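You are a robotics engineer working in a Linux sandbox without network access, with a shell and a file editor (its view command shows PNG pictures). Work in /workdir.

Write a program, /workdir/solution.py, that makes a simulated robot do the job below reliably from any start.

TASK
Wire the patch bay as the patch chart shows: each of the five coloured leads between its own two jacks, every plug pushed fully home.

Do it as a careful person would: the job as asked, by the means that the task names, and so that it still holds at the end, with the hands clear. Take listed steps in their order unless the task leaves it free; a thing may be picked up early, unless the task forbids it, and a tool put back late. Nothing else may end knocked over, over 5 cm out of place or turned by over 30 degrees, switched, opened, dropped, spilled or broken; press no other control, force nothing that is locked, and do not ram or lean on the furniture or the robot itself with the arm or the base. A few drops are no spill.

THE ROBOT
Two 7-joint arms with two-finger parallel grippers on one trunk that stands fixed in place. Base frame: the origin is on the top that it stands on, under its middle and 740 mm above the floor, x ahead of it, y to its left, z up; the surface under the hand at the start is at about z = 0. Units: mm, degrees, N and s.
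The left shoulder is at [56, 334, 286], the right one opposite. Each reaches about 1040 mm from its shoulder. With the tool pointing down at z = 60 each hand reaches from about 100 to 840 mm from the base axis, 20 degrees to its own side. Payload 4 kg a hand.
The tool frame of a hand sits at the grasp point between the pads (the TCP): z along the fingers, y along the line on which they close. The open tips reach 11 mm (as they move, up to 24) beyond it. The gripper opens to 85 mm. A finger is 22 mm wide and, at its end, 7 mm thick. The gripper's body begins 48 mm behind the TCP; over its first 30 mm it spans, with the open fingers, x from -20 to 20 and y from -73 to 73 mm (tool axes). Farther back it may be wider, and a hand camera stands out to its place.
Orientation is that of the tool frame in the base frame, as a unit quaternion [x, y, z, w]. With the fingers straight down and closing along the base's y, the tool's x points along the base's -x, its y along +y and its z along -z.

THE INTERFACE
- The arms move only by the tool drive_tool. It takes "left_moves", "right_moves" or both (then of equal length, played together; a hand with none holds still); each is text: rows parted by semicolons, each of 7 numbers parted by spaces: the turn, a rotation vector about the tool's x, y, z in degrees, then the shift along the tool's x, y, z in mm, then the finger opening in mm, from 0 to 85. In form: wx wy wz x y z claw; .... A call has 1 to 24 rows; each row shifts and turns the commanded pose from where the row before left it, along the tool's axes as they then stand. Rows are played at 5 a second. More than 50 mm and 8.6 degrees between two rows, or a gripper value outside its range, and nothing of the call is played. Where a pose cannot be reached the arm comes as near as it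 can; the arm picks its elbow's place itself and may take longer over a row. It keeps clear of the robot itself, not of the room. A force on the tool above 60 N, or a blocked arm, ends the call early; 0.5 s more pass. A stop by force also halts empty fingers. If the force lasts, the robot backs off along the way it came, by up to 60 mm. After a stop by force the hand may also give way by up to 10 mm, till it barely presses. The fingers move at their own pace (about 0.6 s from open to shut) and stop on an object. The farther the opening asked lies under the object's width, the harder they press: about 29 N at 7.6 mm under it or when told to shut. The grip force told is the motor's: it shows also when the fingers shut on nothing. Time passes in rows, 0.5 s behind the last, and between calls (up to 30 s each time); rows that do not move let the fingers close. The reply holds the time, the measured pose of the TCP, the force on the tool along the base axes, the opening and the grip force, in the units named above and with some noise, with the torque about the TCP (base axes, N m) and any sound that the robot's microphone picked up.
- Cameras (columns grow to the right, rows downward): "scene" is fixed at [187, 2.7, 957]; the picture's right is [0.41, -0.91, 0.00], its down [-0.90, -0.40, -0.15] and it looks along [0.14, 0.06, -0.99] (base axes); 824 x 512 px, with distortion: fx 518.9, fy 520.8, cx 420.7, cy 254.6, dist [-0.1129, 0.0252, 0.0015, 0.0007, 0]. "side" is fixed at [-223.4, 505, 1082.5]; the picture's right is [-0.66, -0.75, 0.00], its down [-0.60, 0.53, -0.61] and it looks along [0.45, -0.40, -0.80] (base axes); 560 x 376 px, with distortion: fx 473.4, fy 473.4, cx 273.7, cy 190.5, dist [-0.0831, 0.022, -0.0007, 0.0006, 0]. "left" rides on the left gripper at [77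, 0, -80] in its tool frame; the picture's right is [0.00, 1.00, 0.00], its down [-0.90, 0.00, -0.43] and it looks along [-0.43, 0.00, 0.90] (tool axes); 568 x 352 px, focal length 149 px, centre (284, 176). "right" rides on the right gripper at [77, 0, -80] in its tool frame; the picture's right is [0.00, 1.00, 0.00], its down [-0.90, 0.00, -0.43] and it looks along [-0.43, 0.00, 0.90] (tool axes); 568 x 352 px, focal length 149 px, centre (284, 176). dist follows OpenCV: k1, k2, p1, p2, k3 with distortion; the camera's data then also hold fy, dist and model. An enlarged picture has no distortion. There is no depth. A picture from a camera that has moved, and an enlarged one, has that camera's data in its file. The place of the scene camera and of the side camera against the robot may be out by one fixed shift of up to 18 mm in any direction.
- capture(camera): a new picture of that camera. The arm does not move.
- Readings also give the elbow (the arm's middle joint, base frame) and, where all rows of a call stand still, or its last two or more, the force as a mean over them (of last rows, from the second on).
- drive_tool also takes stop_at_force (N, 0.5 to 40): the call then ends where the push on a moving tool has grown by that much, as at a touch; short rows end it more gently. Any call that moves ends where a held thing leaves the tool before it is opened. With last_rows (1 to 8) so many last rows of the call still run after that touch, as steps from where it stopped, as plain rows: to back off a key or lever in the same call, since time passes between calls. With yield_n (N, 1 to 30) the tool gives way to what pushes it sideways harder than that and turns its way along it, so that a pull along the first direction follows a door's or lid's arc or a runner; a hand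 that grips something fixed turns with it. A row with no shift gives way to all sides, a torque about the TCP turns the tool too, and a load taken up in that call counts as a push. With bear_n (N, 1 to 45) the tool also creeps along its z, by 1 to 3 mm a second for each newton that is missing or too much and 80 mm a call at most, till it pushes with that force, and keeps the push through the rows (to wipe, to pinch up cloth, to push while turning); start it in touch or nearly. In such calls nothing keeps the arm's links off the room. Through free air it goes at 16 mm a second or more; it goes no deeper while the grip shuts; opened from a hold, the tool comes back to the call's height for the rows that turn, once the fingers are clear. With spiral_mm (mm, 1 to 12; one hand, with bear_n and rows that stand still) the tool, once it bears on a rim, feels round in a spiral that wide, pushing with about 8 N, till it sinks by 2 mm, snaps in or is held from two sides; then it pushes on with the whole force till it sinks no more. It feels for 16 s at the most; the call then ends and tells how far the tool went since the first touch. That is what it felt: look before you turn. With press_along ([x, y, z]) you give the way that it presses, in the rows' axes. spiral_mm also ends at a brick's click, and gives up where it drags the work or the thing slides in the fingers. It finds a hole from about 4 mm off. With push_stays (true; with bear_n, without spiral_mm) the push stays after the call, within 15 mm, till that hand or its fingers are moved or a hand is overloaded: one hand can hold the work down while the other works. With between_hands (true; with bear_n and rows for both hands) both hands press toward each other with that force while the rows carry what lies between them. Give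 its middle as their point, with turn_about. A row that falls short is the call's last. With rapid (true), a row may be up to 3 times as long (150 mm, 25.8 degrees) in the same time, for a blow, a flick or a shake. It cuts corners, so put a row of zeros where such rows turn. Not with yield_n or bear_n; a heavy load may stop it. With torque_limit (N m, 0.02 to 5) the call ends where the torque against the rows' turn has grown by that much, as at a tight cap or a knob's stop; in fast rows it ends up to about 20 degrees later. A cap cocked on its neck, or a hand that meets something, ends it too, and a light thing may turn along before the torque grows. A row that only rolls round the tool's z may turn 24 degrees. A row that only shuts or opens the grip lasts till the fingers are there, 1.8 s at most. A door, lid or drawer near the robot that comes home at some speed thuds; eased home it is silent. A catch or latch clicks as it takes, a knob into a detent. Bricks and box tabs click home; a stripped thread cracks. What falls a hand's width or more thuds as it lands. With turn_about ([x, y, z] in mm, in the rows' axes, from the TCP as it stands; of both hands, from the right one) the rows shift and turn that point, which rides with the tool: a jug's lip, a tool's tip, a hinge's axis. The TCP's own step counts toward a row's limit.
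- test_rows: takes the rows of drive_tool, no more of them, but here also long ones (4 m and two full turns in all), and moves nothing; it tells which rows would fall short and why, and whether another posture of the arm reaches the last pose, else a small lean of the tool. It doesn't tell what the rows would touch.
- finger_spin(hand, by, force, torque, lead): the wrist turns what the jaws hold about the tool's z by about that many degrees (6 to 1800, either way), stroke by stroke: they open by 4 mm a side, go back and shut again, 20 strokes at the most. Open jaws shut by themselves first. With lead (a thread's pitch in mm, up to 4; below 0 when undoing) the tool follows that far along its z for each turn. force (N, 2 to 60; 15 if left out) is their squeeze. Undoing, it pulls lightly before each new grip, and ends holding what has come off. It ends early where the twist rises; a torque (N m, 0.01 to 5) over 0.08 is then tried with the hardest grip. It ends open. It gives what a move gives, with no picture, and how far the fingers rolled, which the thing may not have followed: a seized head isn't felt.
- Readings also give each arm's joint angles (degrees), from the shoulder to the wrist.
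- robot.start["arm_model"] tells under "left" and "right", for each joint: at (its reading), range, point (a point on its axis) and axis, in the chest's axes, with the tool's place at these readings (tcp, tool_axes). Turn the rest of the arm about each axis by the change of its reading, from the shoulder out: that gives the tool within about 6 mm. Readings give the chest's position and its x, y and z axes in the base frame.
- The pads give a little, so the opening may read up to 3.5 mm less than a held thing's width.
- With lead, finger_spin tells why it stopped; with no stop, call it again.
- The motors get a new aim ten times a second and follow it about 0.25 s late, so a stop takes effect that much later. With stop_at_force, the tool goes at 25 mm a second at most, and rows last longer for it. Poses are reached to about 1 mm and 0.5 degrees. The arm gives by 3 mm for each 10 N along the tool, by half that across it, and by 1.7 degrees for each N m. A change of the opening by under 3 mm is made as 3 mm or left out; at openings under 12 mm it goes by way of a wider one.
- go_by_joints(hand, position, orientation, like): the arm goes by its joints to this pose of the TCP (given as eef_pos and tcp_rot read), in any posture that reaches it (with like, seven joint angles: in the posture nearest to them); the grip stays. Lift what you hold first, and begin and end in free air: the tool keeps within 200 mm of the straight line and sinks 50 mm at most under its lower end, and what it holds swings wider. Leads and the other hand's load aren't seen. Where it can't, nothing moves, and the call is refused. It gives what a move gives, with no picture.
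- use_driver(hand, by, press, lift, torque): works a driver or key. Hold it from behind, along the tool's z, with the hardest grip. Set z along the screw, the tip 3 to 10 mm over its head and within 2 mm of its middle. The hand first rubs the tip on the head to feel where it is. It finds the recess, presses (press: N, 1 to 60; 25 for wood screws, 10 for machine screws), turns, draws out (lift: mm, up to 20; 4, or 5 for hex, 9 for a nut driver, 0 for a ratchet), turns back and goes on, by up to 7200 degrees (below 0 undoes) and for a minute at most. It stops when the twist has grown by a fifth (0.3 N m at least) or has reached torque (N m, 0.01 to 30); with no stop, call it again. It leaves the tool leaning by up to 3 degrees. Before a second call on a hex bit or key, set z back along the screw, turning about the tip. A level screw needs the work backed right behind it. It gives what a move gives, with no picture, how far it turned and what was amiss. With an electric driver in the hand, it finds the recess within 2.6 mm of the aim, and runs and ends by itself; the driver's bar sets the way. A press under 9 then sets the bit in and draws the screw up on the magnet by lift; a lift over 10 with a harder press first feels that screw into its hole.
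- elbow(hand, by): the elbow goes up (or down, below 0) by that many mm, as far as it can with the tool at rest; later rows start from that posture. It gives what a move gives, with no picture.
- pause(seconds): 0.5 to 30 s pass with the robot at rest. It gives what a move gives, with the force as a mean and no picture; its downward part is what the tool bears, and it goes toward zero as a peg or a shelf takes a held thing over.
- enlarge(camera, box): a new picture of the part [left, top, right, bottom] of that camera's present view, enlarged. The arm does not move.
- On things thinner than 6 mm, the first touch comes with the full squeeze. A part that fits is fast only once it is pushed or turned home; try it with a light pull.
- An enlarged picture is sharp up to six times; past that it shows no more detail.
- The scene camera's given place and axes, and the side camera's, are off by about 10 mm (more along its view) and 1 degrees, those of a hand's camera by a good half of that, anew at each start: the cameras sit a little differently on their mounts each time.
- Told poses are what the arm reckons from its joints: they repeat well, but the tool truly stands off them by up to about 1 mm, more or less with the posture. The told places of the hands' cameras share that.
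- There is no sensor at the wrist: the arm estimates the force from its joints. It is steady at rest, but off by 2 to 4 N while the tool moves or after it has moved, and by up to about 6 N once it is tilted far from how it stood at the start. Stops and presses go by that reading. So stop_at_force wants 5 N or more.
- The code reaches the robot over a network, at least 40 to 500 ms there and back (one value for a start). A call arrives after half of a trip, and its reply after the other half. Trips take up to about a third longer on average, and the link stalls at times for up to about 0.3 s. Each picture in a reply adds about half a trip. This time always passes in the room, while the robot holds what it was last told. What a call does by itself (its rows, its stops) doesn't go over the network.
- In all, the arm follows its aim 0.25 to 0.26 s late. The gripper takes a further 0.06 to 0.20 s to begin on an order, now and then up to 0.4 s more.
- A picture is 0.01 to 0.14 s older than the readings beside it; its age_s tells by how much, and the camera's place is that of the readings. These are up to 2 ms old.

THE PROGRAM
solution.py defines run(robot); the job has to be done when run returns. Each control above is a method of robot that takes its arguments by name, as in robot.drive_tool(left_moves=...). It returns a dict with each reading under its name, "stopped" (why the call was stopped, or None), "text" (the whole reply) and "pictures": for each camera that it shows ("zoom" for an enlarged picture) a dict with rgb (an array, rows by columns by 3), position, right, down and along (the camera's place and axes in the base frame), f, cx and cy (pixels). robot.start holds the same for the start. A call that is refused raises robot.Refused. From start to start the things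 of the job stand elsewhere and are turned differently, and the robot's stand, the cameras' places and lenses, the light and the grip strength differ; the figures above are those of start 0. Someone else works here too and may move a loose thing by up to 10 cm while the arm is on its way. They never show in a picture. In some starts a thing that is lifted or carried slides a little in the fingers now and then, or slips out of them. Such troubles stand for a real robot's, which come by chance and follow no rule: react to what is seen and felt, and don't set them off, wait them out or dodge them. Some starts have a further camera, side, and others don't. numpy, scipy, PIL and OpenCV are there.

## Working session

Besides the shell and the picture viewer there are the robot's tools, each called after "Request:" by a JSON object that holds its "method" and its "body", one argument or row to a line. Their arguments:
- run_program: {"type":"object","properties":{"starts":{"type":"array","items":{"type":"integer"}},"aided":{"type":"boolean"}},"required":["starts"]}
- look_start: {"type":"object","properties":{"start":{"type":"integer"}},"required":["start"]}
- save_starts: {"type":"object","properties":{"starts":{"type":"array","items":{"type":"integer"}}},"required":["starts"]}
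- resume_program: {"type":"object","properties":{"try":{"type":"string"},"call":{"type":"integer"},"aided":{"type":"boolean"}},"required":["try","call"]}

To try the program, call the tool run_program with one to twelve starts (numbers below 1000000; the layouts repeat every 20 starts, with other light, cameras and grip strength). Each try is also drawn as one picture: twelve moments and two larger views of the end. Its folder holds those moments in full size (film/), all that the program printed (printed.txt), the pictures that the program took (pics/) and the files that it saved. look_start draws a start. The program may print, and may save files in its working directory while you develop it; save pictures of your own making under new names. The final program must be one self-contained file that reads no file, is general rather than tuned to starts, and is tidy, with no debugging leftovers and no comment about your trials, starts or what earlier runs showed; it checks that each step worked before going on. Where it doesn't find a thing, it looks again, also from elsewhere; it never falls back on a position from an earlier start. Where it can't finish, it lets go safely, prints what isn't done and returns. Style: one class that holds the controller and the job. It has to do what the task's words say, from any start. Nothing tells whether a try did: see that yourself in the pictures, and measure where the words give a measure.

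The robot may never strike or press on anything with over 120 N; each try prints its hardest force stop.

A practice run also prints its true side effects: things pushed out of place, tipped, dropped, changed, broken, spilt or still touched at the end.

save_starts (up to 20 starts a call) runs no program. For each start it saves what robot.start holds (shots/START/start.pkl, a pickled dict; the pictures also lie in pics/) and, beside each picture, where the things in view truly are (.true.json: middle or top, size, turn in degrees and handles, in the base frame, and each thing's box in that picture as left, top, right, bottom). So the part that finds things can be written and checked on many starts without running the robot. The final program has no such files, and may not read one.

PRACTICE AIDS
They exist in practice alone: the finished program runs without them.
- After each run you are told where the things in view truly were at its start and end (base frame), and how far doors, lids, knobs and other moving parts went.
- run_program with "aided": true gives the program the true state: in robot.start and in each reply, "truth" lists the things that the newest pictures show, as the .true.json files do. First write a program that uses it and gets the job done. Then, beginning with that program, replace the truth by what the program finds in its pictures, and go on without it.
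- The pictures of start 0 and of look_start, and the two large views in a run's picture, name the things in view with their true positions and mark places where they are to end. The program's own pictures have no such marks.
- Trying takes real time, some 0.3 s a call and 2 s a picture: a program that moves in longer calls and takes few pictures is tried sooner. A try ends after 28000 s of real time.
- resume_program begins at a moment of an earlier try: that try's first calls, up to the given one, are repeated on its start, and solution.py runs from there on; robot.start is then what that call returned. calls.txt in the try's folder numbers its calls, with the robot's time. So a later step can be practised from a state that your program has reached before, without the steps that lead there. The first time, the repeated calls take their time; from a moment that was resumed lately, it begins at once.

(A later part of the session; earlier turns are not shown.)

```bash
cd /workdir; wc -l src/*; cat src/a_head.py; cat src/g_job.py
```

```text
   313 src/a_head.py
   267 src/b_arm.py
    89 src/c_move.py
   278 src/d_see.py
   315 src/e_plugs.py
   234 src/f_plan.py
   413 src/g_job.py
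   142 src/z_dev.py
    27 src/z_test1.py
  2078 total
"""Wire a patch bay as its chart shows.

One hand lifts a lead by a plug and the other catches that plug's twin as it
hangs. Both hold them at a slant, stand them upright and push them into their
jacks in turn. The hand cameras find the bay, the chart and the plugs, and every
move is tried on a model of the arms and the desk before it is made.

Lengths are in mm. A "stance" is a pose of the tool as six numbers: x, y, z,
heading (the side that the camera is on), lean (about that heading) and slant
(of the fingers toward that heading), the angles in degrees.
"""
from itertools import islice, permutations, product

import cv2
import numpy as np
from scipy.optimize import least_squares, linear_sum_assignment
from scipy.spatial.transform import Rotation

HANDS = ("left", "right")
OWN_SIDE = {"left": 70.0, "right": -70.0}       # the heading in which each arm works most freely
UP = np.array([0.0, 0.0, 1.0])
TOOL_DOWN = np.diag([1.0, -1.0, -1.0])
CAMERA_AT = np.array([77.0, 0.0, -80.0])

# The bay, in its own frame: origin in the middle of its top, y toward the outputs.
BAY_HALF = np.array([137.0, 67.0])
BAY_TOP = 53.0
MAP_STEP = 0.5
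JACKS = np.array([[39.0 * (col - 2.5), 24.0 * row, 0.0] for row in (1, -1) for col in range(6)])

# The chart, in its own frame: origin in the middle of its front foot, y toward its back.
CHART_LEAN = np.radians(26.5)
CHART_HALF_WIDTH, CHART_TOP = 210.0, 265.0
WALL_BEHIND, WALL_ASKEW = 163.0, 0.12       # the least room to the wall, and how much of it a mm sideways may cost
CHART_PANEL_AT, CHART_PANEL_HALF = 197.0, np.array([127.0, 68.0])
CHART_DOTS = JACKS[:, :2] * 1.025

# A plug, along its axis from the middle of its barrel.
BARREL_RADIUS, PIN_RADIUS = 7.0, 3.175
BOOT_END, BOOT_MIDDLE, BARREL_HALF, PIN_TIP = -28.0, -22.5, 18.0, 48.0
PIN_LENGTH = PIN_TIP - BARREL_HALF
HANG = np.array([64.0, 0.0, 293.0])         # from a hanging plug to the tool that holds its twin upright
HANG_PER_TILT = np.array([-0.2, 0.0, 0.62])  # what each degree of that twin's tilt adds to it


def plug_outline():
    """Points of a plug's outline: along its axis, across, off toward its rim, weight and slope of each.

    Rows of the first kind lie on its sides, the others on the far half or the near half of a rim.
    """
    profile = [*((t, BARREL_RADIUS, 1.0, 0.0) for t in np.linspace(-16, 16, 9)),
               *((t, PIN_RADIUS, 0.8, 0.0) for t in (21, 25, 29, 33, 37, 41, 43, 45)),
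               *((t, 3.3 + 0.16 * (t + 26), 0.5, 0.16) for t in (-26, -23.5, -21)),
               (46.7, 2.75, 1.5, -0.9), (47.4, 2.1, 1.5, -1.1)]
    sides = [(t, s * r, 0.0, weight, s * slope) for s in (-1, 1) for t, r, weight, slope in profile]
    outer, near = ([(t, s * u, np.sqrt(r * r - u * u), weight, 0.0) for s in (-1, 1) for t, r, u, weight in rims] for rims in (
        ((18, 7, 4.3, 1), (18, 7, 5.6, 1), (-18, 6.6, 5.4, 1), (48, 1.5, 0.3, 1.5), (48, 1.5, 0.9, 1.5)),
        ((18, 7, 0.8, 1), (18, 7, 2.3, 1), (-18, 4.6, 0.8, 1), (-18, 4.6, 2.6, 1), (-28, 3, 0.5, 1.5), (-28, 3, 1.5, 1.5))))
    return np.array(sides + outer + near), np.repeat([0, 1, 2], [len(sides), len(outer), len(near)])


OUTLINE, OUTLINE_KIND = plug_outline()

# Colours as log(R/G) and log(B/G), counted from those of the bay's grey top.
HUES = {"green": (-0.66, -0.52), "blue": (-0.38, 0.58), "white": (0.01, -0.04),
        "red": (0.95, -0.1), "yellow": (0.2, -1.1)}

PAD_HALF, PAD_END = 11.0, 23.5
AHEAD = 5.0         # how far the middle of a held barrel is ahead of the pads' contact
GAP = 23.0          # finger opening round a plug
WIDE_GAP = 40.0     # finger opening round a hanging plug
SAFE_Z = 260.0      # tool height for travel, over the cords of the finished leads
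WAIT_AWAY = 150.0   # how far from the jack of its twin a held plug waits its turn
TETHER = 300.0      # how far a hand that holds a plug may be from that plug's twin
HOVER = 82.0        # a held pin's height over the bay while it is lined up

# Angles between the fingers and a plug, each with a cost; from 90 on it has to be caught anew for its jack.
GRASP_ANGLES = ((45.0, 0.0), (55.0, 0.4), (35.0, 0.8), (66.0, 1.5), (90.0, 5.0), (110.0, 5.5), (135.0, 6.0))
CATCH_ANGLES, CATCH_DEPTH = ((45.0, 0.0), (35.0, 0.6), (55.0, 0.8)), 9.0
# Ways to hold a lead up: the turn from the heading in which the hand goes on, the slant and a cost.
HANGERS = ((0, -45.0, 0.0), (0, -10.0, 0.4), (-40, -45.0, 0.7), (40, -45.0, 0.7), (-80, -45.0, 1.5), (80, -45.0, 1.5))
# The tries at a jack: where the pin feels for its mouth, toward the camera and sideways, and from
# which side, counted from the bay's nearer edge, it first sweeps cords away.
TRIES = (([(0, 0), (-3, 0), (3, 0)], None), ([(0, 0), (-5.5, 0), (0, 3), (0, -3), (5.5, 0)], 0),
         ([(0, 0), (-3, 0), (3, 0)], 60), ([(0, 0), (-3, 2.5), (-3, -2.5), (3, 2.5), (3, -2.5)], -60),
         ([(0, 0), (-3, 0), (3, 0)], 180))


def mirrored(balls, axis):
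    balls = np.array(balls, float)
    other = balls.copy()
    other[:, axis] *= -1
    return np.vstack([balls, other])


# The hand as balls (x, y, z, radius) in the tool frame, the fingers' ends first.
HAND_BALLS = np.vstack([
    mirrored(mirrored([[6.5, 14.5, 19, 4.5], [6, 15.5, 9, 6], [6, 16.5, -3, 7], [6, 17.5, -14, 7]], 0), 1),
    mirrored(mirrored([[6, 30.5, -24, 9], [11, 18, -26, 10], [6, 43, -42, 11], [6, 55, -64, 13],
                       [10, 16, -48, 12], [6, 40, -76, 13]], 0), 1),
    mirrored([[-43, 8, -86, 16], [-43, 8, -112, 16], [60, 28, -135, 29]], 1),
    [[79, 0, -94, 26], [52, 0, -112, 18], [55, 0, -150, 30], [0, 0, -105, 43], [0, 0, -140, 45],
     [0, 0, -180, 45], [0, 0, -220, 48], [0, 0, -265, 56], [0, 0, -310, 58]]])
FINGER_BALLS = 16
ARM_RADII = np.array([60.0, 78.0, 62.0, 54.0, 60.0])    # upper arm, elbow, forearm twice and wrist


def other_than(hand):
    return HANDS[hand == "left"]


def unit(v):
    return v / np.linalg.norm(v, axis=-1, keepdims=True)


def level(heading):
    """The level unit vector of a heading."""
    angle = np.radians(heading)
    return np.stack([np.cos(angle), np.sin(angle), np.zeros_like(angle)], -1)


def heading_of(v):
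    return np.degrees(np.arctan2(v[..., 1], v[..., 0]))


def wrap(angle):
    return (angle + 180.0) % 360.0 - 180.0


def turned(heading):
    """The axes, as columns, of a level frame with this heading."""
    x = level(np.asarray(heading, float))
    return np.stack([x, np.cross(UP, x), np.broadcast_to(UP, x.shape)], -1)


def axes_of(stance):
    angles = np.asarray(stance, float)[..., 3:] * [1, 1, -1]
    matrix = Rotation.from_euler("ZXY", angles.reshape(-1, 3), degrees=True).as_matrix()
    return matrix.reshape(angles.shape + (3,)) @ TOOL_DOWN


def stance_of(place, axes):
    turn = axes @ TOOL_DOWN
    angles = [np.arctan2(-turn[..., 0, 1], turn[..., 1, 1]), np.arcsin(np.clip(turn[..., 2, 1], -1, 1)),
              np.arctan2(turn[..., 2, 0], turn[..., 2, 2])]
    return np.concatenate([place, np.degrees(np.stack(angles, -1))], -1)


def stance_with(point, place, heading, slant, lean=0.0):
    """The stance that puts a point of the tool frame at a place."""
    stance = np.r_[0.0, 0.0, 0.0, heading, lean, slant]
    stance[:3] = place - axes_of(stance) @ point
    return stance


def shifted(stance, shift):
    return stance + np.r_[shift, 0.0, 0.0, 0.0]


def raised(stance, height):
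    return shifted(stance, UP * max(height - stance[2], 0.0))


def backed(stance, far):
    """A stance drawn back as nearly upward as the plane of the pads allows."""
    closing = axes_of(stance)[:, 1]
    return shifted(stance, far * unit(UP - closing[2] * closing))


def drawn_back(stance, far):
    """A stance drawn back along the fingers."""
    return shifted(stance, -far * axes_of(stance)[:, 2])


def side_steps(stance, sweep):
    """Two stances for a pair of pictures, to the left and right of one."""
    return [shifted(stance, axes_of(stance)[:, 1] * sweep * side) for side in (-0.5, 0.5)]


def in_rows(stances, step=45.0, turn=7.5):
    """Cuts the straight ways between stances into steps that fit a row each."""
    rows = [stances[0]]
    for a, b in zip(stances, stances[1:]):
        count = max(np.linalg.norm(b[:3] - a[:3]) / step, np.linalg.norm(b[3:] - a[3:]) / turn)
        if count > 1e-6:
            rows.extend(np.linspace(a, b, int(np.ceil(count)) + 1)[1:])
    return np.array(rows)


def to_segment(points, a, b):
    along = np.clip((points - a) @ (b - a) / ((b - a) @ (b - a)), 0.0, 1.0)
    return np.linalg.norm(points - a - along[..., None] * (b - a), axis=-1)


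def project(picture, points):
    ray = points - picture["position"]
    depth = np.maximum(ray @ picture["along"], 1.0)
    x, y = ray @ picture["right"] / depth, ray @ picture["down"] / depth
    if "dist" in picture:
        r2 = np.minimum(x * x + y * y, 1.5)
        gain = 1 + picture["dist"][0] * r2 + picture["dist"][1] * r2 * r2
        x, y = x * gain, y * gain
    return np.stack([picture["cx"] + picture["f"] * x,
                     picture["cy"] + picture.get("fy", picture["f"]) * y], -1)


def ray_of(picture, pixel):
    x, y = (np.asarray(pixel) - [picture["cx"], picture["cy"]]).T / picture["f"]
    return unit(picture["along"] + np.multiply.outer(x, picture["right"]) + np.multiply.outer(y, picture["down"]))


def sample(picture, image, points, how=cv2.INTER_LINEAR):
    """An image's values where the points lie in it; 0 outside it."""
    pixels = project(picture, points).astype(np.float32)
    values = cv2.remap(image, pixels.reshape(-1, *pixels.shape[-2:]), None, how)
    return values.reshape(points.shape[:-1] + image.shape[2:])


def grid(half, step):
    """Points of the plane z = 0 round its origin, as rows by columns by 3."""
    x, y = np.meshgrid(*(np.arange(-round(h / step), round(h / step) + 1) * step for h in half))
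    return np.stack([x, y, np.zeros_like(x)], -1)


def log_grey(picture):
    return np.log(picture["rgb"].astype(np.float32).mean(2) + 8)


def log_hue(rgb, cast=(0.0, 0.0)):
    """log(R/G) and log(B/G) less a camera's cast, and the log of the brightest channel."""
    log = np.log(rgb.astype(np.float32) + 8)
    return log[..., 0] - log[..., 1] - cast[0], log[..., 2] - log[..., 1] - cast[1], log.max(-1)


def hold_way(hold):
    """The way that the pin points in the tool frame.

    A hold is the barrel's place there, the pin's angle from the fingers and its skew toward one pad.
    """
    angle, skew = np.radians(hold[..., 3]), np.radians(hold[..., 4])
    return np.stack([np.sin(angle) * np.cos(skew), np.sin(skew), np.cos(angle) * np.cos(skew)], -1)


def held_point(hold, along=0.0):
    """A point of a held plug's axis in the tool frame."""
    return hold[..., :3] + along * hold_way(hold)


def hold_for(angle, depth=6.0):
    """The hold with the plug at this angle and its axis this deep in the pads."""
    way = hold_way(np.array([0.0, 0.0, 0.0, angle, 0.0]))
    down = np.array([-way[2], 0.0, way[0]])
    line = (abs(down[0]) * PAD_HALF + down[2] * PAD_END - depth) * down + np.outer(np.arange(-40, 40, 0.1), way)
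    on_pad = line[(np.abs(line[:, 0]) <= PAD_HALF) & (line[:, 2] <= PAD_END)]
    return np.r_[on_pad.mean(0) + AHEAD * way, angle, 0.0]


def firm(hold):
    """Whether a hold has the pin pointing well ahead and enough of the barrel between the pads to push it."""
    barrel = held_point(hold, np.arange(-BARREL_HALF, BARREL_HALF)[:, None])
    between = (np.abs(barrel[:, 0]) <= PAD_HALF) & (barrel[:, 2] <= PAD_END)
    lowest = np.max(np.array([[PAD_HALF, 0, PAD_END], [-PAD_HALF, 0, PAD_END]]) @ hold_way(hold))
    return 20 < hold[3] < 76 and between.sum() >= 4 and held_point(hold, BARREL_HALF) @ hold_way(hold) > lowest + 4


def fine_detail(grey, blur):
    """What is left of a top view without its shading and glare; 0 where it shows nothing."""
    seen = cv2.erode((grey > 0).astype(np.float32), np.ones((5, 5)))
    smooth = cv2.GaussianBlur(grey * seen, (0, 0), blur) / (cv2.GaussianBlur(seen, (0, 0), blur) + 1e-6)
    return np.tanh((grey - smooth) / 0.25) * seen


def pin_way(plugs):
    """The way that the pin points, for plugs given as x, y, z, heading and rise."""
    rise = np.radians(plugs[..., 4:5])
    return level(plugs[..., 3]) * np.cos(rise) + UP * np.sin(rise)


def plug_points(plugs, along):
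    """Points of the plugs' axes, this far from the middle of the barrel toward the pin."""
    return plugs[..., None, :3] + pin_way(plugs)[..., None, :] * np.array(along, float)[:, None]


def ramp(x, low, high):
    return np.clip((x - low) / (high - low), 0.0, 1.0)


class PatchBayJob:
    """The controller and the job."""

    def __init__(self, robot):
        self.robot = robot
        self.readings = robot.start
        self.random = np.random.default_rng(0)
        chest, axes = np.array(robot.start["chest position"]), np.array(robot.start["chest axes"])
        self.models = {hand: self.arm_model(robot.start["arm_model"][hand], chest, axes) for hand in HANDS}
        self.openings = dict.fromkeys(HANDS, 85.0)
        self.parked = set()
        self.heard = set()      # "snap" and "pop": a plug went home, or left it
        self.active = None      # the hand at work
        self.casts = {}         # hand: its camera's colour cast
        self.print_map = None   # the fine detail of the bay's top
        self.mounts = {}        # hand: how its camera truly sits against its told place
        self.bay = None         # x, y, heading
        self.chart = None       # x, y, heading
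        self.wiring = {}        # colour: its two jacks
        self.seated = {}        # jack: colour
        self.proud = {}         # jack: how far the plug in it is from home
        self.desk = []          # points known to lie on the desk
        self.anchor = None      # where the twin of the active hand's plug is held or seated
        self.setbacks = []      # stances in which a grasp or an insertion failed
        self.loose = {colour: [] for colour in HUES}         # colour: its loose plugs as last seen


    # ------------------------------------------------------------ handling

    def holds_plug(self, hand):
        return 9.0 < self.readings[hand + "_opening"] < 17.0

    def sight(self, plan, colour):
        """Looks at a plan's plug from close by; its pose, or None if it isn't there."""
        hand, where = plan["hand"], plan["plug"][:3]
        pictures = self.begin(plan) and self.take_pair(hand, plan["route"][:2], where, 65.0)
        if not pictures:
            return None
        self.look_for_bay(hand)
        near = [each for each, plugs in self.loose.items() if any(np.linalg.norm(plug[:3] - where) < 70 for plug in plugs)]
        self.note_plugs(pictures, near)
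        plug = min(self.loose[colour], key=lambda plug: np.linalg.norm(plug[:3] - where), default=None)
        return plug if plug is not None and np.linalg.norm(plug[:3] - where) < 30 else None
< truncated lines 341-433 >
... for way in ways for home in self.windings(way["stance"], here[3])])
        if way:
            return way["route"]
        plan = self.choose(hand, [dict(way, route=[self.over(way["stance"]), way["stance"]]) for way in ways])
        return [plan["route"][0], *plan["route"]] if plan and self.begin(plan) else None

    def line_up(self, hand, jack, grasped):
        """Stands the held plug over a jack, as both measure; the stance in which it will be home, or None."""
        route = self.stand_over(hand, jack, grasped) if firm(grasped) else None
        for _ in range(4):
            if not (route and self.move(hand, route[:2], step=30.0) and self.holds_plug(hand)):
                break
            hold = self.measure_hold(hand, grasped)
            if hold is None and self.move(hand, [shifted(self.stance(hand), 30 * UP)]):
                hold = self.measure_hold(hand, grasped)
            if hold is None or not firm(hold):
                break
            picture = self.photograph(hand, self.on_bay(JACKS[jack]), 85.0)
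            if not (self.track_bay(picture, least=0.2) or self.look_for_bay(hand)):
                break
            route = self.stand_over(hand, jack, hold)
            miss = route and route[1] - self.stance(hand)
            if route and np.linalg.norm(miss[:2]) < 25 and np.linalg.norm(miss[3:]) < 9:
                return shifted(route[2], self.jack_places(picture)[jack] - self.on_bay(JACKS[jack]))
        return None

    def sweep_to(self, hand, home, heading):
        """Brings the pin down beside its jack and low across it, to push the cords that lie there out of its way."""
        high, low = shifted(self.over(home), 30 * UP), shifted(home, UP * (PIN_LENGTH + 3))
        routes = [[shifted(high, before * level(heading)), shifted(low, before * level(heading)),
                   shifted(low, -beyond * level(heading)), low] for before, beyond in ((23, 23), (23, 12), (16, 16), (16, 5))]
        self.move(hand, [high], step=25.0)
        self.play(hand, routes, range(0, 8, 2), step=5.0, stop_at_force=12)

    def enter(self, hand, home, offsets):
        """Feels for the jack's mouth at these offsets; the stance for home once the pin is in, or None.

        It gives up where the pin is stopped above the bay's top.
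        """
        for offset in offsets:
            aim = shifted(home, turned(home[3]) @ np.r_[offset, 0])
            if not self.move(hand, [shifted(aim, UP * (PIN_LENGTH + 5))], step=25.0) or not self.holds_plug(hand):
                return None
            self.move(hand, [shifted(aim, UP * (PIN_LENGTH - 12))], step=2.5, stop_at_force=10)
            tip = self.stance(hand)[2] - aim[2] - PIN_LENGTH
            self.last_tips.append(tip)
            if tip < -7:
                return aim
            if tip > 3.5:
                return None
            self.move(hand, [shifted(self.stance(hand, home[3]), 8 * UP)])
        return None

    def push_home(self, hand, home):
        """Pushes the pin down its jack and eases off; whether the plug was heard to snap home."""
        self.heard.discard("snap")
        goal = shifted(home, -4 * UP)
        for _ in range(3):
            self.move(hand, [goal], step=3.0, stop_at_force=40)
            push = self.readings[hand + "_contact_force"][2]
            if "snap" in self.heard or self.readings["stopped"] or push > 32:
                break
            goal = shifted(self.stance(hand), -3 * UP)
        self.last_push = (self.stance(hand)[2] - home[2], push, bool(self.readings["stopped"]))
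        self.move(hand, [shifted(self.stance(hand), UP * 0.18 * max(push, 0))])
        return "snap" in self.heard

    def plug_in(self, hand, colour, jack, hold, anchor):
        """Puts a held plug, whose twin is at the anchor, into a jack; whether it went home."""
        self.anchor = anchor
        outward = self.bay[2] + 90 * np.sign(JACKS[jack, 1])
        for count, (offsets, sweep) in enumerate(TRIES):
            home = self.line_up(hand, jack, hold)
            if home is None:
                break
            if sweep is not None:
                self.sweep_to(hand, home, outward + sweep)
            aim = self.enter(hand, home, offsets)
            if aim is not None and self.push_home(hand, aim):
                self.seated[jack] = colour
                break
            self.setbacks += [home] * (count % 2)
            self.move(hand, [raised(self.stance(hand), self.over(home)[2])], step=15.0)
        self.anchor = None
        return jack in self.seated

    def hand_over(self, hand, hold):
        """Raises a hand until the lead can hang from it once the other hand lets go."""
        self.active = hand
        plug, heading = self.tool(other_than(hand))[0], self.stance(hand)[3]
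        tops = [self.hanger(plug - slack * UP, heading, slant, hold) for slack in (50, 100, 150) for slant in (-45.0, -10.0)]
        self.play(hand, [[top] for top in tops], range(0, 12, 2), step=30.0)

    def hold_both(self, colour, hold):
        """Has the free hand catch the twin of the active hand's plug; the pairing that they stand ready for, or None."""
        hand, other = self.active, other_than(self.active)
        for _ in range(6):
            self.take_turn(hand)
            showing = self.holds_plug(hand) and self.choose(hand, self.showings(hand, colour, hold))
            if not showing:
                break
            options = self.catches(other, colour, showing)
            shown = self.choose(other, options) and self.begin(showing) and self.holds_plug(hand)
            caught = self.catch(other, colour, showing, options) if shown else None
            if caught is not None:
                self.play(other, [[raised(showing["stance"], self.stance(other)[2] + 25)]], [0], step=30.0)
                self.active = hand
                ready = self.play(hand, [showing["route"][1:2]], [0], step=30.0)
                self.active = other
                if ready:
                    self.play(other, [[showing["stance"]]], [0], step=30.0)
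                    return dict(showing, holds={hand: hold, other: caught})
                self.let_go(other)
            self.setbacks.append(showing["stance"])
        self.take_turn(hand)
        return None

    def seat_first(self, colour, hold):
        """Seats one plug of the lead that the active hand holds up, catching anew a plug that won't go in.

        The hand that holds the lead afterwards is the active one; gives its hold.
        """
        for _ in range(4):
            pair = self.hold_both(colour, hold)
            if not pair:
                break
            first = self.active = pair["first"]
            second, hold = other_than(first), pair["holds"][first]
            way = pair["ways"][first]
            done = "anew" not in way and self.plug_in(first, colour, way["jack"], hold, self.tool(second)[0])
            if done or self.holds_plug(second):
                hold = pair["holds"][second]
                if not done:
                    self.hand_over(second, hold)
                self.active = first
                self.let_go(first)
                self.take_turn(second)
            if done:
                break
        return hold

    def best_pick(self, plugs):
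        """The cheapest plan of either hand to take one of these plugs, with that hand ready; or None."""
        hand, other = self.active, other_than(self.active)
        plan = self.choose(hand, self.picks(hand, plugs))
        if not plan or plan["cost"] > 2.5:
            options = self.picks(other, plugs)
            better = self.choose(other, options)
            if better and (not plan or better["cost"] < plan["cost"] - 1):
                self.take_turn(other)
                plan = self.choose(other, options)
        if plan and self.openings[self.active] != GAP:
            self.set_fingers(self.active, GAP)
        return plan

    def take_loose(self, colour, variety):
        """Finds a lead on the desk and grasps one of its plugs; the hold, or None."""
        self.search_desk([colour], 12, 1, variety)
        if len(self.loose[colour]) == 1:
            self.survey(self.loose[colour][0], variety)
        plan = self.best_pick(self.loose[colour])
        if not plan:
            self.loose[colour] = []
            return None
        plug = self.sight(plan, colour)
        hold = None if plug is None else self.take(plan, plug)
        if hold is None:
            self.setbacks.append(plan["route"][3])
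            self.survey(plan["plug"], variety)
        return hold

    def take_seated(self, jack):
        """Pulls a plug out of its jack; the hold, or None."""
        colour = self.seated.pop(jack)
        plan = self.best_pick([self.seated_plug(jack)])
        if plan and self.begin(plan):
            self.look_for_bay(self.active)
            hold = self.take(plan, self.seated_plug(jack))
            if hold is not None:
                self.move(self.active, [shifted(self.stance(self.active), (PIN_LENGTH + 15) * UP)], step=8.0)
                if self.holds_plug(self.active):
                    self.heard.discard("pop")
                    self.proud.pop(jack, None)
                    return hold
                self.let_go(self.active)
            self.setbacks.append(plan["route"][3])
        self.seated[jack] = colour
        self.inspect()
        return None

    def wire(self, colour, variety):
        """One try at getting a lead into its jacks; a lead that is partly in is pulled and plugged anew."""
        taken = sorted(set(self.wiring[colour]) & set(self.seated), key=lambda jack: jack not in self.proud)
        hold = self.take_seated(taken[0]) if taken else self.take_loose(colour, variety)
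        if hold is None:
            return
        self.loose[colour] = []
        if len(taken) < 2:
            self.lift(self.active)
            hold = self.seat_first(colour, hold)
        hand, jacks = self.active, self.open_jacks(colour)
        if len(jacks) == 2 and self.holds_plug(hand):
            self.lay_down(hand)
            return
        if len(jacks) == 1 and self.holds_plug(hand):
            twin = self.seated_plug(sum(self.wiring[colour]) - jacks[0])
            if not self.plug_in(hand, colour, jacks[0], hold, twin[:3]):
                self.play(hand, [[shifted(self.stance(hand), -drop * UP)] for drop in (70, 45, 20)], range(3), stop_at_force=7)
        self.let_go(hand)
        if self.is_wired(colour):
            self.setbacks = []

    def is_wired(self, colour):
        return all(jack in self.seated and jack not in self.proud for jack in self.wiring[colour])

    # ------------------------------------------------------------ the job

    def find_things(self):
        """Finds the bay and the chart from afar, with the hands drawn aside if need be; whether they show."""
        pictures = self.robot.start["pictures"]
        for _ in range(4):
            found = [self.find_bay(picture, (380, 0), (280, 620)) for picture in pictures.values()]
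            best, share, _ = max(found, key=lambda each: each[1])
            if share > 0.7:
                self.bay = np.median([bay for bay, share, _ in found if share > 0.7 and np.abs(bay - best).max() < 60], 0)
                self.chart, _ = self.find_chart(list(pictures.values()))
                return True
            for hand, side in zip(HANDS, (1, -1)):
                self.move(hand, [shifted(self.stance(hand), [-30.0, 60.0 * side, 40.0])])
            pictures = {name: self.ask("capture", camera=name)["pictures"][name] for name in pictures}
        return False

    def read_wiring(self):
        """Reads the chart from close by, from another side if it doesn't read plainly."""
        hand = self.active
        for turn in (0, 30, -30, 15, -15):
            middle = self.on_chart(self.chart[None], np.zeros((1, 2)))[0, 0]
            options = self.views_of(hand, middle, 300.0, (25.0, 45.0))
            for option in options:
                option["cost"] = abs(wrap(option["route"][0][3] - self.chart[2] - 90 - turn)) / 20
            plan = self.choose(hand, [option for option in options if option["cost"] < 3])
            if plan and self.begin(plan):
                picture = self.photograph(hand, middle, 190.0)
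                chart, plainness = self.find_chart([picture])
                if plainness > 0.75:
                    self.chart = chart
                    self.wiring = self.read_chart(picture)
                    if self.wiring:
                        return True
        return False

    def get_bearings(self):
        """Finds the bay, sets the hands' cameras right and reads the chart; whether the work can begin."""
        if not self.find_things():
            return False
        for hand in 2 * HANDS:
            if hand not in self.mounts:
                self.take_turn(hand)
                self.calibrate(hand)
        for hand in reversed(self.mounts) if len(self.mounts) == 2 else ():
            self.take_turn(hand)
            if self.read_wiring():
                return True
        return False

    def inspect(self):
        """Looks at the bay from several sides and notes the plugs that have left their jacks or stand proud."""
        hand, seen_from, views = self.active, [], []
        self.take_turn(hand)
        for _ in range(7):
            if len(views) < 4 and self.fresh_view(hand, self.views_of(hand, self.on_bay(20 * UP), 330.0, (35.0,)), seen_from):
                self.tag = "inspect"
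                picture = self.photograph(hand, self.on_bay(JACKS + 20 * UP), 30.0)
                if self.track_bay(picture, least=0.2) or self.look_for_bay(hand):
                    views.append((picture, self.jack_places(picture)))
        allowed = 2.5 if "pop" in self.heard else 4.0
        self.heard.discard("pop")
        for jack in list(self.seated) if views else ():
            rise, plainness = self.rise_of(views, jack)
            self.proud.pop(jack, None)
            if plainness < 0.22:
                del self.seated[jack]
            elif rise > allowed:
                self.proud[jack] = rise

    def run(self):
        if not self.get_bearings():
            print("Not done: the bay or the chart could not be made out.")
            return
        self.search_desk(self.wiring, 4, 2)
        order = self.wiring_order()
        for lap in range(4):
            for colour, count in product(order, range(3)):
                if not self.is_wired(colour):
                    self.wire(colour, variety=2.0 * (lap + count > 1))
                    if "pop" in self.heard:
                        self.inspect()
            self.inspect()
            if all(map(self.is_wired, order)):
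                break
        self.park(self.active)
        for colour in order:
            if not self.is_wired(colour):
                print(f"Not done: the {colour} lead is not home in both of its jacks.")
```

```bash
cd /workdir; sed -n 1,125p src/g_job.py
```

```text
    # ------------------------------------------------------------ handling

    def holds_plug(self, hand):
        return 9.0 < self.readings[hand + "_opening"] < 17.0

    def sight(self, plan, colour):
        """Looks at a plan's plug from close by; its pose, or None if it isn't there."""
        hand, where = plan["hand"], plan["plug"][:3]
        pictures = self.begin(plan) and self.take_pair(hand, plan["route"][:2], where, 65.0)
        if not pictures:
            return None
        self.look_for_bay(hand)
        near = [each for each, plugs in self.loose.items() if any(np.linalg.norm(plug[:3] - where) < 70 for plug in plugs)]
        self.note_plugs(pictures, near)
        plug = min(self.loose[colour], key=lambda plug: np.linalg.norm(plug[:3] - where), default=None)
        return plug if plug is not None and np.linalg.norm(plug[:3] - where) < 30 else None

    def take(self, plan, plug):
        """Grasps a plug from where the hand has looked at it, much as planned; the hold, or None with the hand empty."""
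        hand, route = plan["hand"], plan["route"]
        options = []
        for grasp in self.grasps(hand, plug, plan["grasp"]["hold"][3], margin=0.0):
            change = wrap(grasp["stance"][3:] - route[3][3:])
            if np.linalg.norm(change) < 25:
                stance = np.r_[grasp["stance"][:3], route[3][3:] + change]
                options.append({"route": [backed(stance, far) for far in (np.linalg.norm(route[2] - route[3]), 18, 0)],
                                "hold": grasp["hold"], "cost": grasp["cost"] + np.linalg.norm(change) / 40})
        grasp = self.playable(hand, options)
        if not grasp:
            return None
        if self.move(hand, grasp["route"][:2], step=30.0):
            self.move(hand, grasp["route"][2:], step=5.0, stop_at_force=10)
            if np.linalg.norm(self.tool(hand)[0] - grasp["route"][2][:3]) < 5.5:
                self.set_fingers(hand, 0.0)
                if self.holds_plug(hand):
                    return grasp["hold"]
        self.let_go(hand)
        return None

    def sight_hanging(self, hand, colour, route, near, reach, least):
        """Looks for a hanging plug from the first two stances of a route; its pose, or None."""
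        pictures = self.take_pair(hand, route[:2], near + [[0, 0, 30], [0, 0, -50]], reach)
        return self.find_hanging(pictures, colour, near, reach, least) if pictures else None

    def catch(self, hand, colour, showing, options):
        """Grasps the plug that hangs from the other hand; the hold, or None with the hand empty."""
        self.active = hand
        plan = self.choose(hand, options)
        self.set_fingers(hand, WIDE_GAP)
        if not (plan and self.begin(plan)):
            return None
        self.ask("pause", seconds=5)
        plug = self.sight_hanging(hand, colour, plan["route"], showing["spot"], 90.0, 1.25)
        for _ in range(4):
            way = plug is not None and self.playable(hand, self.catch_ways(plug, showing["stance"]))
            if not way:
                break
            before, plug = plug, self.sight_hanging(hand, colour, way["route"], plug[:3], 30.0, 1.45)
            if plug is not None and np.linalg.norm(plug[:3] - before[:3]) < 12:
                route = [shifted(stance, plug[:3] - before[:3]) for stance in way["route"][2:]]
                if self.move(hand, route, step=12.0):
                    self.set_fingers(hand, 0.0)
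                    if self.holds_plug(hand):
                        return way["hold"]
                    self.set_fingers(hand, WIDE_GAP)
                self.move(hand, route[:1], step=12.0)
                self.ask("pause", seconds=6)
        self.play(hand, [plan["route"][1:2]], [0])
        return None

    def let_go(self, hand):
        """Opens the fingers and draws the hand back along them, out of any cord, and up."""
        self.set_fingers(hand, GAP)
        here = self.stance(hand)
        backs = [shifted(drawn_back(here, far), 12 * UP) for far in (150, 110, 70, 35, 0)]
        if not self.play(hand, [[back, raised(back, SAFE_Z)] for back in backs], range(0, 10, 2), step=25.0):
            self.move(hand, [raised(self.stance(hand), SAFE_Z)], step=25.0)

    def lift(self, hand):
        """Slowly draws a lead up by its held plug, as nearly straight and as high as the arm can."""
        here = self.stance(hand)
        inward = unit((self.models[hand]["points"][1] - here[:3]) * [1, 1, 0])
        routes, costs = [], []
        for height, far, slant in product((480.0, 420.0, 360.0, 280.0), (0, 70, 140), (here[5], 0.0, -45.0)):
            top = raised(shifted(here, far * inward), height)
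            routes.append([shifted(here, 100 * UP), np.r_[top[:4], 0.0, slant]])
            costs.append((480 - height) / 50 + far / 100 + abs(slant - here[5]) / 200)
        self.play(hand, routes, costs, stop_at_force=18)

    def lay_down(self, hand):
        """Lowers a held lead to the desk, where plugs have lain before, and lets go of it."""
        here = self.stance(hand)
        ends = [np.r_[spot, 35.0, here[3] + turn, 0, 0] for spot in self.desk[:20] for turn in (0, -60, 60)]
        others = [plug[:3] for plugs in self.loose.values() for plug in plugs]
        costs = [np.linalg.norm(end - here) / 200 + 3 * ramp(self.room_distance(end[:3]), 90, 30)
                 + 3 * any(np.linalg.norm(end[:3] - other) < 90 for other in others) for end in ends]
        self.play(hand, [[raised(here, 420), raised(end, 420), end] for end in ends], costs, step=25.0)
        self.let_go(hand)

    def stand_over(self, hand, jack, hold):
        """The route that stands a held plug over a jack and takes it home; None if there is no room.

        If the arm can't play one from its posture, it changes that first.
        """
        here, ways = self.stance(hand), self.insertions(hand, jack, hold)
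        way = self.playable(hand, [
            {"route": [raised(self.over(home), here[2]), self.over(home), home],
             "cost": way["cost"] + abs(home[3] - here[3]) / 45}
            for way in ways for home in self.windings(way["stance"], here[3])])
        if way:
            return way["route"]
        plan = self.choose(hand, [dict(way, route=[self.over(way["stance"]), way["stance"]]) for way in ways])
        return [plan["route"][0], *plan["route"]] if plan and self.begin(plan) else None

    def line_up(self, hand, jack, grasped):
        """Stands the held plug over a jack, as both measure; the stance in which it will be home, or None."""
        route = self.stand_over(hand, jack, grasped) if firm(grasped) else None
        for _ in range(4):
            if not (route and self.move(hand, route[:2], step=30.0) and self.holds_plug(hand)):
                break
            hold = self.measure_hold(hand, grasped)
            if hold is None and self.move(hand, [shifted(self.stance(hand), 30 * UP)]):
                hold = self.measure_hold(hand, grasped)
            if hold is None or not firm(hold):
```

```bash
cd /workdir; cat src/f_plan.py; cat src/c_move.py
```

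```text
    # ------------------------------------------------------------ grasps

    @staticmethod
    def grasp_stance(plug, hold, roll=0.0):
        """The stances that take plugs in a hold, rolled about the plug's axis from right above it."""
        way, held = pin_way(plug), hold_way(hold)
        across, roll = np.cross(UP, level(plug[..., 3])), np.radians(roll)[..., None]
        down = np.cos(roll) * np.cross(across, way) + np.sin(roll) * across
        held_down = unit(np.array([-held[2], 0, held[0]]))
        axes = (np.stack([np.broadcast_to(way, down.shape), down, np.cross(way, down)], -1)
                @ np.array([held, held_down, np.cross(held, held_down)]))
        return stance_of(plug[..., :3] - axes @ held_point(hold), axes)

    def grasps(self, hand, plug, angle, margin=2.0):
        """The grasps of a plug at an angle that have room, each as deep as the things round it allow."""
        tips = np.array([[x, y, PAD_END] for x in (-PAD_HALF, PAD_HALF) for y in (-GAP / 2 - 7, GAP / 2 + 7)])
        others = [other for plugs in self.loose.values() for other in plugs if np.linalg.norm(other[:3] - plug[:3]) > 10]
        rolls, found = np.arange(-180.0, 180.0, 4.0), {}
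        for depth in np.arange(3.0, 8.1, 0.5):
            hold = hold_for(angle, depth)
            stances = self.grasp_stance(plug, hold, rolls)
            axes = axes_of(stances)
            corners = stances[:, None, :3] + tips @ axes.transpose(0, 2, 1)
            fits = np.flatnonzero(np.all(corners[..., 2] > self.floor_under(corners) + 0.7, 1)
                                  & (axes[:, 2, 2] < -0.3) & (np.abs(stances[:, 4]) < 45))
            rooms = self.hand_clearance(hand, stances[fits, :3], axes[fits])
            balls = stances[fits, None, :3] + HAND_BALLS[:, :3] @ axes[fits].transpose(0, 2, 1)
            crowds = np.full(len(fits), 20.0)
            for other in others:
                apart = to_segment(balls, *plug_points(other, (BOOT_END, PIN_TIP - 5))) - HAND_BALLS[:, 3]
                crowds = np.minimum(crowds, apart.min(1) - BARREL_RADIUS)
            costs = (1.5 * ramp(rooms, 8, 0) + 2 * ramp(crowds, 3, -5) + max(6 - depth, 0) / 2 - depth / 50
                     + np.abs(stances[fits, 4]) / 30 + self.loop_cost(stances[fits]) + 2.5 * self.setback_cost(stances[fits]))
            for k, room, crowd, cost in zip(fits, rooms, crowds, costs):
                if room > margin and crowd > -4 and (k not in found or cost < found[k]["cost"]):
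                    found[k] = {"stance": stances[k], "hold": hold, "roll": rolls[k], "cost": cost}
        return sorted(found.values(), key=lambda grasp: grasp["cost"])

    def best_grasps(self, hand, plug, angle, count):
        """A few reachable grasps that differ plainly in their roll, each with the route down to it."""
        kept = []
        for grasp in self.reachable(hand, self.grasps(hand, plug, angle)):
            if len(kept) < count and all(abs(wrap(grasp["roll"] - other["roll"])) > 20 for other in kept):
                route = self.approach(hand, grasp["stance"])
                kept += [dict(grasp, route=route)] if route else []
        return kept

    def approach(self, hand, stance):
        """The stances from the two for a last look at a plug down to its grasp; None if there is no room."""
        for rise in (0.0, 30.0, 60.0):
            looks = side_steps(shifted(drawn_back(stance, 95 + rise), rise * UP), 50.0)
            route = [*looks, backed(stance, 40 + rise), stance]
            if self.route_clearance(hand, looks) > 8 and self.route_clearance(hand, route) >= 0:
                return route
        return None

    def picks(self, hand, plugs):
        """Options that take one of these plugs from where it rests."""
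        return [{"plug": plug, "grasp": grasp, "cost": cost + grasp["cost"],
                 "route": [*grasp["route"], shifted(grasp["stance"], 120 * UP)]}
                for plug, (angle, cost) in product(plugs, GRASP_ANGLES) for grasp in self.best_grasps(hand, plug, angle, 4)]

    @staticmethod
    def catch_route(stance, far):
        """The stances from the two for a look at a hanging plug, from so far, to the one that takes it."""
        return [*side_steps(drawn_back(stance, far), 80.0), drawn_back(stance, 50), stance]

    def catch_ways(self, plug, planned):
        """Options that take a hanging plug much as in a planned stance; the pads right what they meet askew."""
        options = []
        for turn, (angle, _), most in product((0, -20, 20, -40, 40), CATCH_ANGLES, (8, 20, 45)):
            x, y, z = pin_way(plug) @ turned(planned[3] + turn)
            slant, lean = np.degrees([np.arcsin(x), np.arctan2(y, -z)])
            hold, taken = hold_for(angle, CATCH_DEPTH), np.clip(lean, -most, most)
            stance = stance_with(held_point(hold), plug[:3], planned[3] + turn, slant - angle, taken)
            cost = abs(angle + planned[5]) / 5 + abs(turn) / 30 + abs(taken) / 40 + ((lean - taken) / 18) ** 2
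            if abs(lean - taken) < 25 and abs(lean) > most - 25:
                options.append({"route": self.catch_route(stance, 100), "hold": hold, "cost": cost})
        return options

    # ------------------------------------------------------------ ways for a held plug

    def insertions(self, hand, jack, hold, margin=0.0):
        """The ways to stand a held plug in a jack that leave the hand room: its stance at home, and a cost."""
        tip, home = held_point(hold, PIN_TIP), self.on_bay(JACKS[jack]) - UP * PIN_LENGTH
        headings = np.arange(0.0, 360.0, 15.0)
        stances = np.array([stance_with(tip, home, self.bay[2] + heading, -hold[3], hold[4]) for heading in headings])
        rooms = self.hand_clearance(hand, stances[:, :3], axes_of(stances))
        costs = (2 * ramp(rooms, 7, 0) + 3 * ramp(np.abs(wrap(stances[:, 3] - OWN_SIDE[hand])), 45, 150)
                 + self.loop_cost(stances) + self.setback_cost(stances))
        for other in self.seated:
            x, y, _ = np.moveaxis((JACKS[other] - JACKS[jack]) @ turned(headings), -1, 0)
            costs += 3 * ramp(np.abs(y), 26, 14) * ramp(x, 85, 45) * (x > 0)      # over the cord of a neighbour
        costs += 4 * any(to_segment(self.on_bay(JACKS[jack]), *plug_points(other, (BOOT_END, PIN_TIP))) < 18
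                         for plugs in self.loose.values() for other in plugs)
        return [{"jack": jack, "hold": hold, "stance": stance, "cost": cost}
                for stance, cost, room in zip(stances, costs, rooms) if room >= margin]

    def homes(self, hand, colour, hold, margin=0.0, extra=0.0):
        """The insertions of a held plug in its lead's jacks that the arm can reach, with their cost as the second."""
        ways = []
        for jack, twin in (self.wiring[colour], self.wiring[colour][::-1]):
            self.seated[twin] = colour
            costs = {way["stance"][3]: way["cost"] for way in self.insertions(hand, jack, hold, margin)}
            del self.seated[twin]
            ways += [dict(way, beside_twin=costs.get(way["stance"][3], np.inf))
                     for way in self.insertions(hand, jack, hold, margin)]
        return [dict(way, **{price: way[price] + way["strain"] + extra for price in ("cost", "beside_twin")})
                for way in self.reachable(hand, ways)]

    def catch_homes(self, hand, colour):
        """The same for a plug that is yet to be caught, at the usual angle or a steeper one."""
        return [way for angle, cost in CATCH_ANGLES[:2]
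                for way in self.homes(hand, colour, hold_for(angle, CATCH_DEPTH), 2.0, cost)]

    @staticmethod
    def over(home):
        """The stance in which a plug is held right over the jack that it is home in at this one."""
        return shifted(home, UP * (PIN_LENGTH + HOVER))

    @staticmethod
    def windings(stance, heading):
        """A stance once for each sensible way of turning to it from a heading."""
        turns = [turn for turn in wrap(stance[3] - heading) + np.array([-360, 0, 360]) if abs(turn) < 240]
        return [np.r_[stance[:3], heading + turn, stance[4:]] for turn in turns]

    @staticmethod
    def hanger(spot, heading, slant, hold):
        """The stance in which a held plug's twin hangs at a spot."""
        return np.r_[spot + turned(heading) @ (HANG + HANG_PER_TILT * (slant + hold[3])), heading, 0.0, slant]

    def onward(self, stance, home):
        """The stances that take a held plug from one to over its jack, keeping its height, and then home."""
        return [raised(self.over(home), stance[2]), home]

    def pairings(self, first, homes):
        """Ways for one hand to seat its plug while the other, leaning away on its own side, waits with the twin.

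        Each has for both hands a stance to begin from and an insertion.
        """
        second, side, found = other_than(first), 1 if first == "right" else -1, []
        for way, heading in product(homes[first], side * np.arange(15.0, 181.0, 27.5)):
            home, apart = way["stance"], level(heading) - level(way["stance"][3])
            rest = [(then["beside_twin"] + abs(wrap(then["stance"][3] - heading)) / 90, then)
                    for then in homes[second] if then["jack"] != way["jack"] and then["beside_twin"] < np.inf]
            if rest and np.linalg.norm(apart) > 1.5 and side * apart[1] > 0.5:
                cost, then = min(rest, key=lambda pair: pair[0])
                spot, hold = self.on_bay(JACKS[way["jack"]]) * [1, 1, 0] + WAIT_AWAY * level(heading), then["hold"]
                last = np.r_[then["stance"][:3], heading + wrap(then["stance"][3] - heading), then["stance"][4:]]
                found += [{"first": first, "ways": {first: way, second: dict(then, stance=last)},
                           "begins": {first: raised(self.over(home), height + 20),
                                      second: stance_with(held_point(hold), spot + height * UP, heading, -min(hold[3], 45))},
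                           "cost": way["cost"] + cost + (2 - side * apart[1]) / 2} for height in (165.0, 205.0, 245.0)]
        return found

    def showings(self, hand, colour, hold):
        """Options that hold a lead up so that the other hand can catch its free plug and each can go to its jack.

        If this hand's hold doesn't do for a jack, it has to let go and catch its plug anew.
        """
        other, pairs, options = other_than(hand), [], []
        anew = [dict(way, cost=way["cost"] + 5, beside_twin=np.inf, anew=True) for way in self.catch_homes(hand, colour)]
        homes = {hand: anew + (self.homes(hand, colour, hold) if firm(hold) else []), other: self.catch_homes(other, colour)}
        for pair in self.pairings(hand, homes) + self.pairings(other, homes):
            begin, stance = pair["begins"][hand], pair["begins"][other]
            spot = stance[:3] + axes_of(stance) @ held_point(pair["ways"][other]["hold"])
            cost = (pair["cost"] + (pair["first"] == other) + 2 * self.setback_cost(stance[None])[0]
                    + sum(ramp(to_segment(stance[:3] - 65 * UP, *loop), 70, 20)
                          + ramp(to_segment(begin[:3] - 65 * UP, *loop), 70, 20) / 2 for loop in self.loops()))
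            pairs.append(dict(pair, spot=spot, stance=stance, cost=cost))
        for who in HANDS:
            pairs = [dict(pair, cost=pair["cost"] + pair["strain"] / 2)
                     for pair in self.reachable(who, pairs, lambda pair: pair["begins"][who])]
        for pair, (turn, slant, cost) in product(sorted(pairs, key=lambda pair: pair["cost"])[:500], HANGERS):
            begin, way = pair["begins"][hand], pair["ways"][hand]
            options.append(dict(pair, cost=pair["cost"] + cost, route=[
                self.hanger(pair["spot"], begin[3] + turn, slant, hold), begin,
                *([] if "anew" in way else self.onward(begin, way["stance"]))]))
        return [dict(option, cost=option["cost"] + option["strain"] / 2)
                for option in self.reachable(hand, options, lambda option: option["route"][0])]

    def catches(self, hand, colour, showing):
        """Options that look at the plug which the other hand lets hang, take it and can go on to its jack."""
        planned, meant, options = showing["stance"][3], showing["ways"][hand], []
        price = "cost" if hand == showing["first"] else "beside_twin"
        homes = [way for way in self.homes(hand, colour, meant["hold"], 2.0)
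                 if way["jack"] == meant["jack"] and way[price] < meant[price] + 1.5]
        for turn in (0, -20, 20, -40, 40):
            stance = stance_with(held_point(meant["hold"]), showing["spot"], planned + turn, -meant["hold"][3])
            cost = abs(turn) / 20 + self.setback_cost(stance[None])[0]
            options += [{"route": self.catch_route(stance, 150), "later": self.onward(stance, home),
                         "cost": cost + way[price] + abs(home[3] - stance[3]) / 60}
                        for way in homes for home in self.windings(way["stance"], planned)]
        return options

    def rehearse(self, hand, colour):
        """Whether both hands could do their parts if this one had picked up the lead."""
        active, self.active = self.active, other_than(hand)
        showing = self.choose(hand, self.showings(hand, colour, hold_for(50.0)))
        self.active = hand
        catch = showing and self.choose(other_than(hand), self.catches(other_than(hand), colour, showing))
        self.active = active
        return bool(catch)

    def wiring_order(self):
        """The order of the leads in which those before leave the hands the most room for each.

        Each step is rated by the stances at its jacks, and those of the best order are then rehearsed.
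        """
        def steps_of(order):
            return [(colour, frozenset(order[:count])) for count, colour in enumerate(order)]

        def suppose(done):
            self.seated = {jack: colour for colour in done for jack in self.wiring[colour]}

        costs, rehearsed = {}, set()
        for colour, done in {step for order in permutations(self.wiring) for step in steps_of(order)}:
            suppose(done)
            homes = {hand: self.catch_homes(hand, colour) for hand in HANDS}
            pairs = self.pairings("left", homes) + self.pairings("right", homes)
            costs[colour, done] = min((pair["cost"] for pair in pairs), default=20.0) ** 1.5
        for _ in range(25):
            order = min(permutations(self.wiring), key=lambda order: sum(map(costs.get, steps_of(order))))
            doubts = [step for step in steps_of(order) if step not in rehearsed]
            if not doubts:
                break
            colour, done = step = max(doubts, key=costs.get)
            suppose(done)
            costs[step] += 10 * sum(not self.rehearse(hand, colour) for hand in HANDS) ** 2
            rehearsed.add(step)
        suppose(())
        self.last_costs = costs
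        return order
    # ------------------------------------------------------------ motion

    def ask(self, control, **arguments):
        """Calls one of the robot's controls and notes what its microphone picked up."""
        reply = getattr(self.robot, control)(**arguments)
        self.heard.update(sound for sound in ("snap", "pop") if sound in reply["text"])
        return reply

    def row_texts(self, hand, stances, step=45.0, turn=7.5):
        """The rows that take the hand from where it is through the stances."""
        rows = in_rows([self.stance(hand, stances[0][3]), *stances], step, turn)
        axes = axes_of(rows)
        back = axes[:-1].transpose(0, 2, 1)
        turns = Rotation.from_matrix(back @ axes[1:]).as_rotvec(degrees=True) if len(rows) > 1 else []
        shifts = (back @ np.diff(rows[:, :3], axis=0)[..., None])[..., 0]
        return [" ".join(f"{x:.3f}" for x in (*w, *s, self.openings[hand])) for w, s in zip(turns, shifts)]

    def drive(self, hand, rows, **guard):
        """Plays rows; False if the robot stopped them early."""
        for first in range(0, len(rows), 24):
            self.readings = self.ask("drive_tool", **{hand + "_moves": ";".join(rows[first:first + 24])}, **guard)
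            if self.readings["stopped"]:
                return False
        return True

    def move(self, hand, stances, step=45.0, turn=7.5, **guard):
        """Goes through the stances; False if the hand did not arrive."""
        if not self.drive(hand, self.row_texts(hand, stances, step, turn), **guard):
            return False
        miss = self.stance(hand, stances[-1][3]) - stances[-1]
        return np.linalg.norm(miss[:3]) < 5 and np.linalg.norm(miss[3:]) < 3

    def play(self, hand, routes, costs, **how):
        """Goes along the cheapest of these routes that the arm can play; False if it can't, or did not arrive."""
        way = self.playable(hand, [{"route": route, "cost": cost} for route, cost in zip(routes, costs)])
        return bool(way) and self.move(hand, way["route"], **how)

    def set_fingers(self, hand, opening):
        self.openings[hand] = opening
        self.drive(hand, [f"0 0 0 0 0 0 {opening}"] * 2)

    def swing(self, hand, posture):
        """Takes the arm to a posture by its joints, in legs short enough for it to find its way; whether it did."""
        joints = np.linspace(self.posture(hand), posture, 25)
        places, axes, _, _ = self.forward(hand, joints)
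        turn = Rotation.from_matrix(axes[1:] @ axes[:-1].transpose(0, 2, 1)).magnitude().sum()
        for k in np.linspace(0, 24, 2 + int(np.degrees(turn) / 130)).astype(int)[1:]:
            try:
                self.readings = self.ask("go_by_joints", hand=hand, position=places[k].tolist(),
                                         orientation=Rotation.from_matrix(axes[k]).as_quat().tolist(),
                                         like=np.degrees(joints[k]).tolist())
            except self.robot.Refused:
                return False
            if self.readings["stopped"]:
                return False
        return True

    def begin(self, plan):
        """Brings the hand to the first stance of a chosen plan; whether it arrived."""
        hand = plan["hand"]
        self.parked.discard(hand)
        if plan["swing"] is not None:
            self.move(hand, [raised(self.stance(hand), SAFE_Z)])
            if not self.swing(hand, plan["swing"]):
                return False
        return self.move(hand, [*plan["lead_in"], plan["route"][0]])

    def park(self, hand):
        """Draws a hand up beside its own shoulder, on the side away from the other arm."""
        if hand in self.parked:
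            return
        side = 1 if hand == "left" else -1
        foot = self.models[hand]["points"][1] * [1, 1, 0]
        heading = self.stance(hand)[3]
        options = []
        for bearing in side * np.arange(-60.0, 91.0, 15.0):
            for turn in (0, -60, 60, -120, 120, 180):
                stance = np.r_[foot + 260 * level(bearing) + 400 * UP, heading + turn, 0, 0]
                if self.route_clearance(hand, [stance]) > 40:
                    options.append({"route": [stance], "cost": abs(bearing - 75 * side) / 20})
        plan = self.choose(hand, options)
        if plan and self.begin(plan):
            self.parked.add(hand)

    def take_turn(self, hand):
        """Clears the other arm out of this one's way."""
        self.active = other_than(hand)
        self.park(self.active)
        self.active = hand
```

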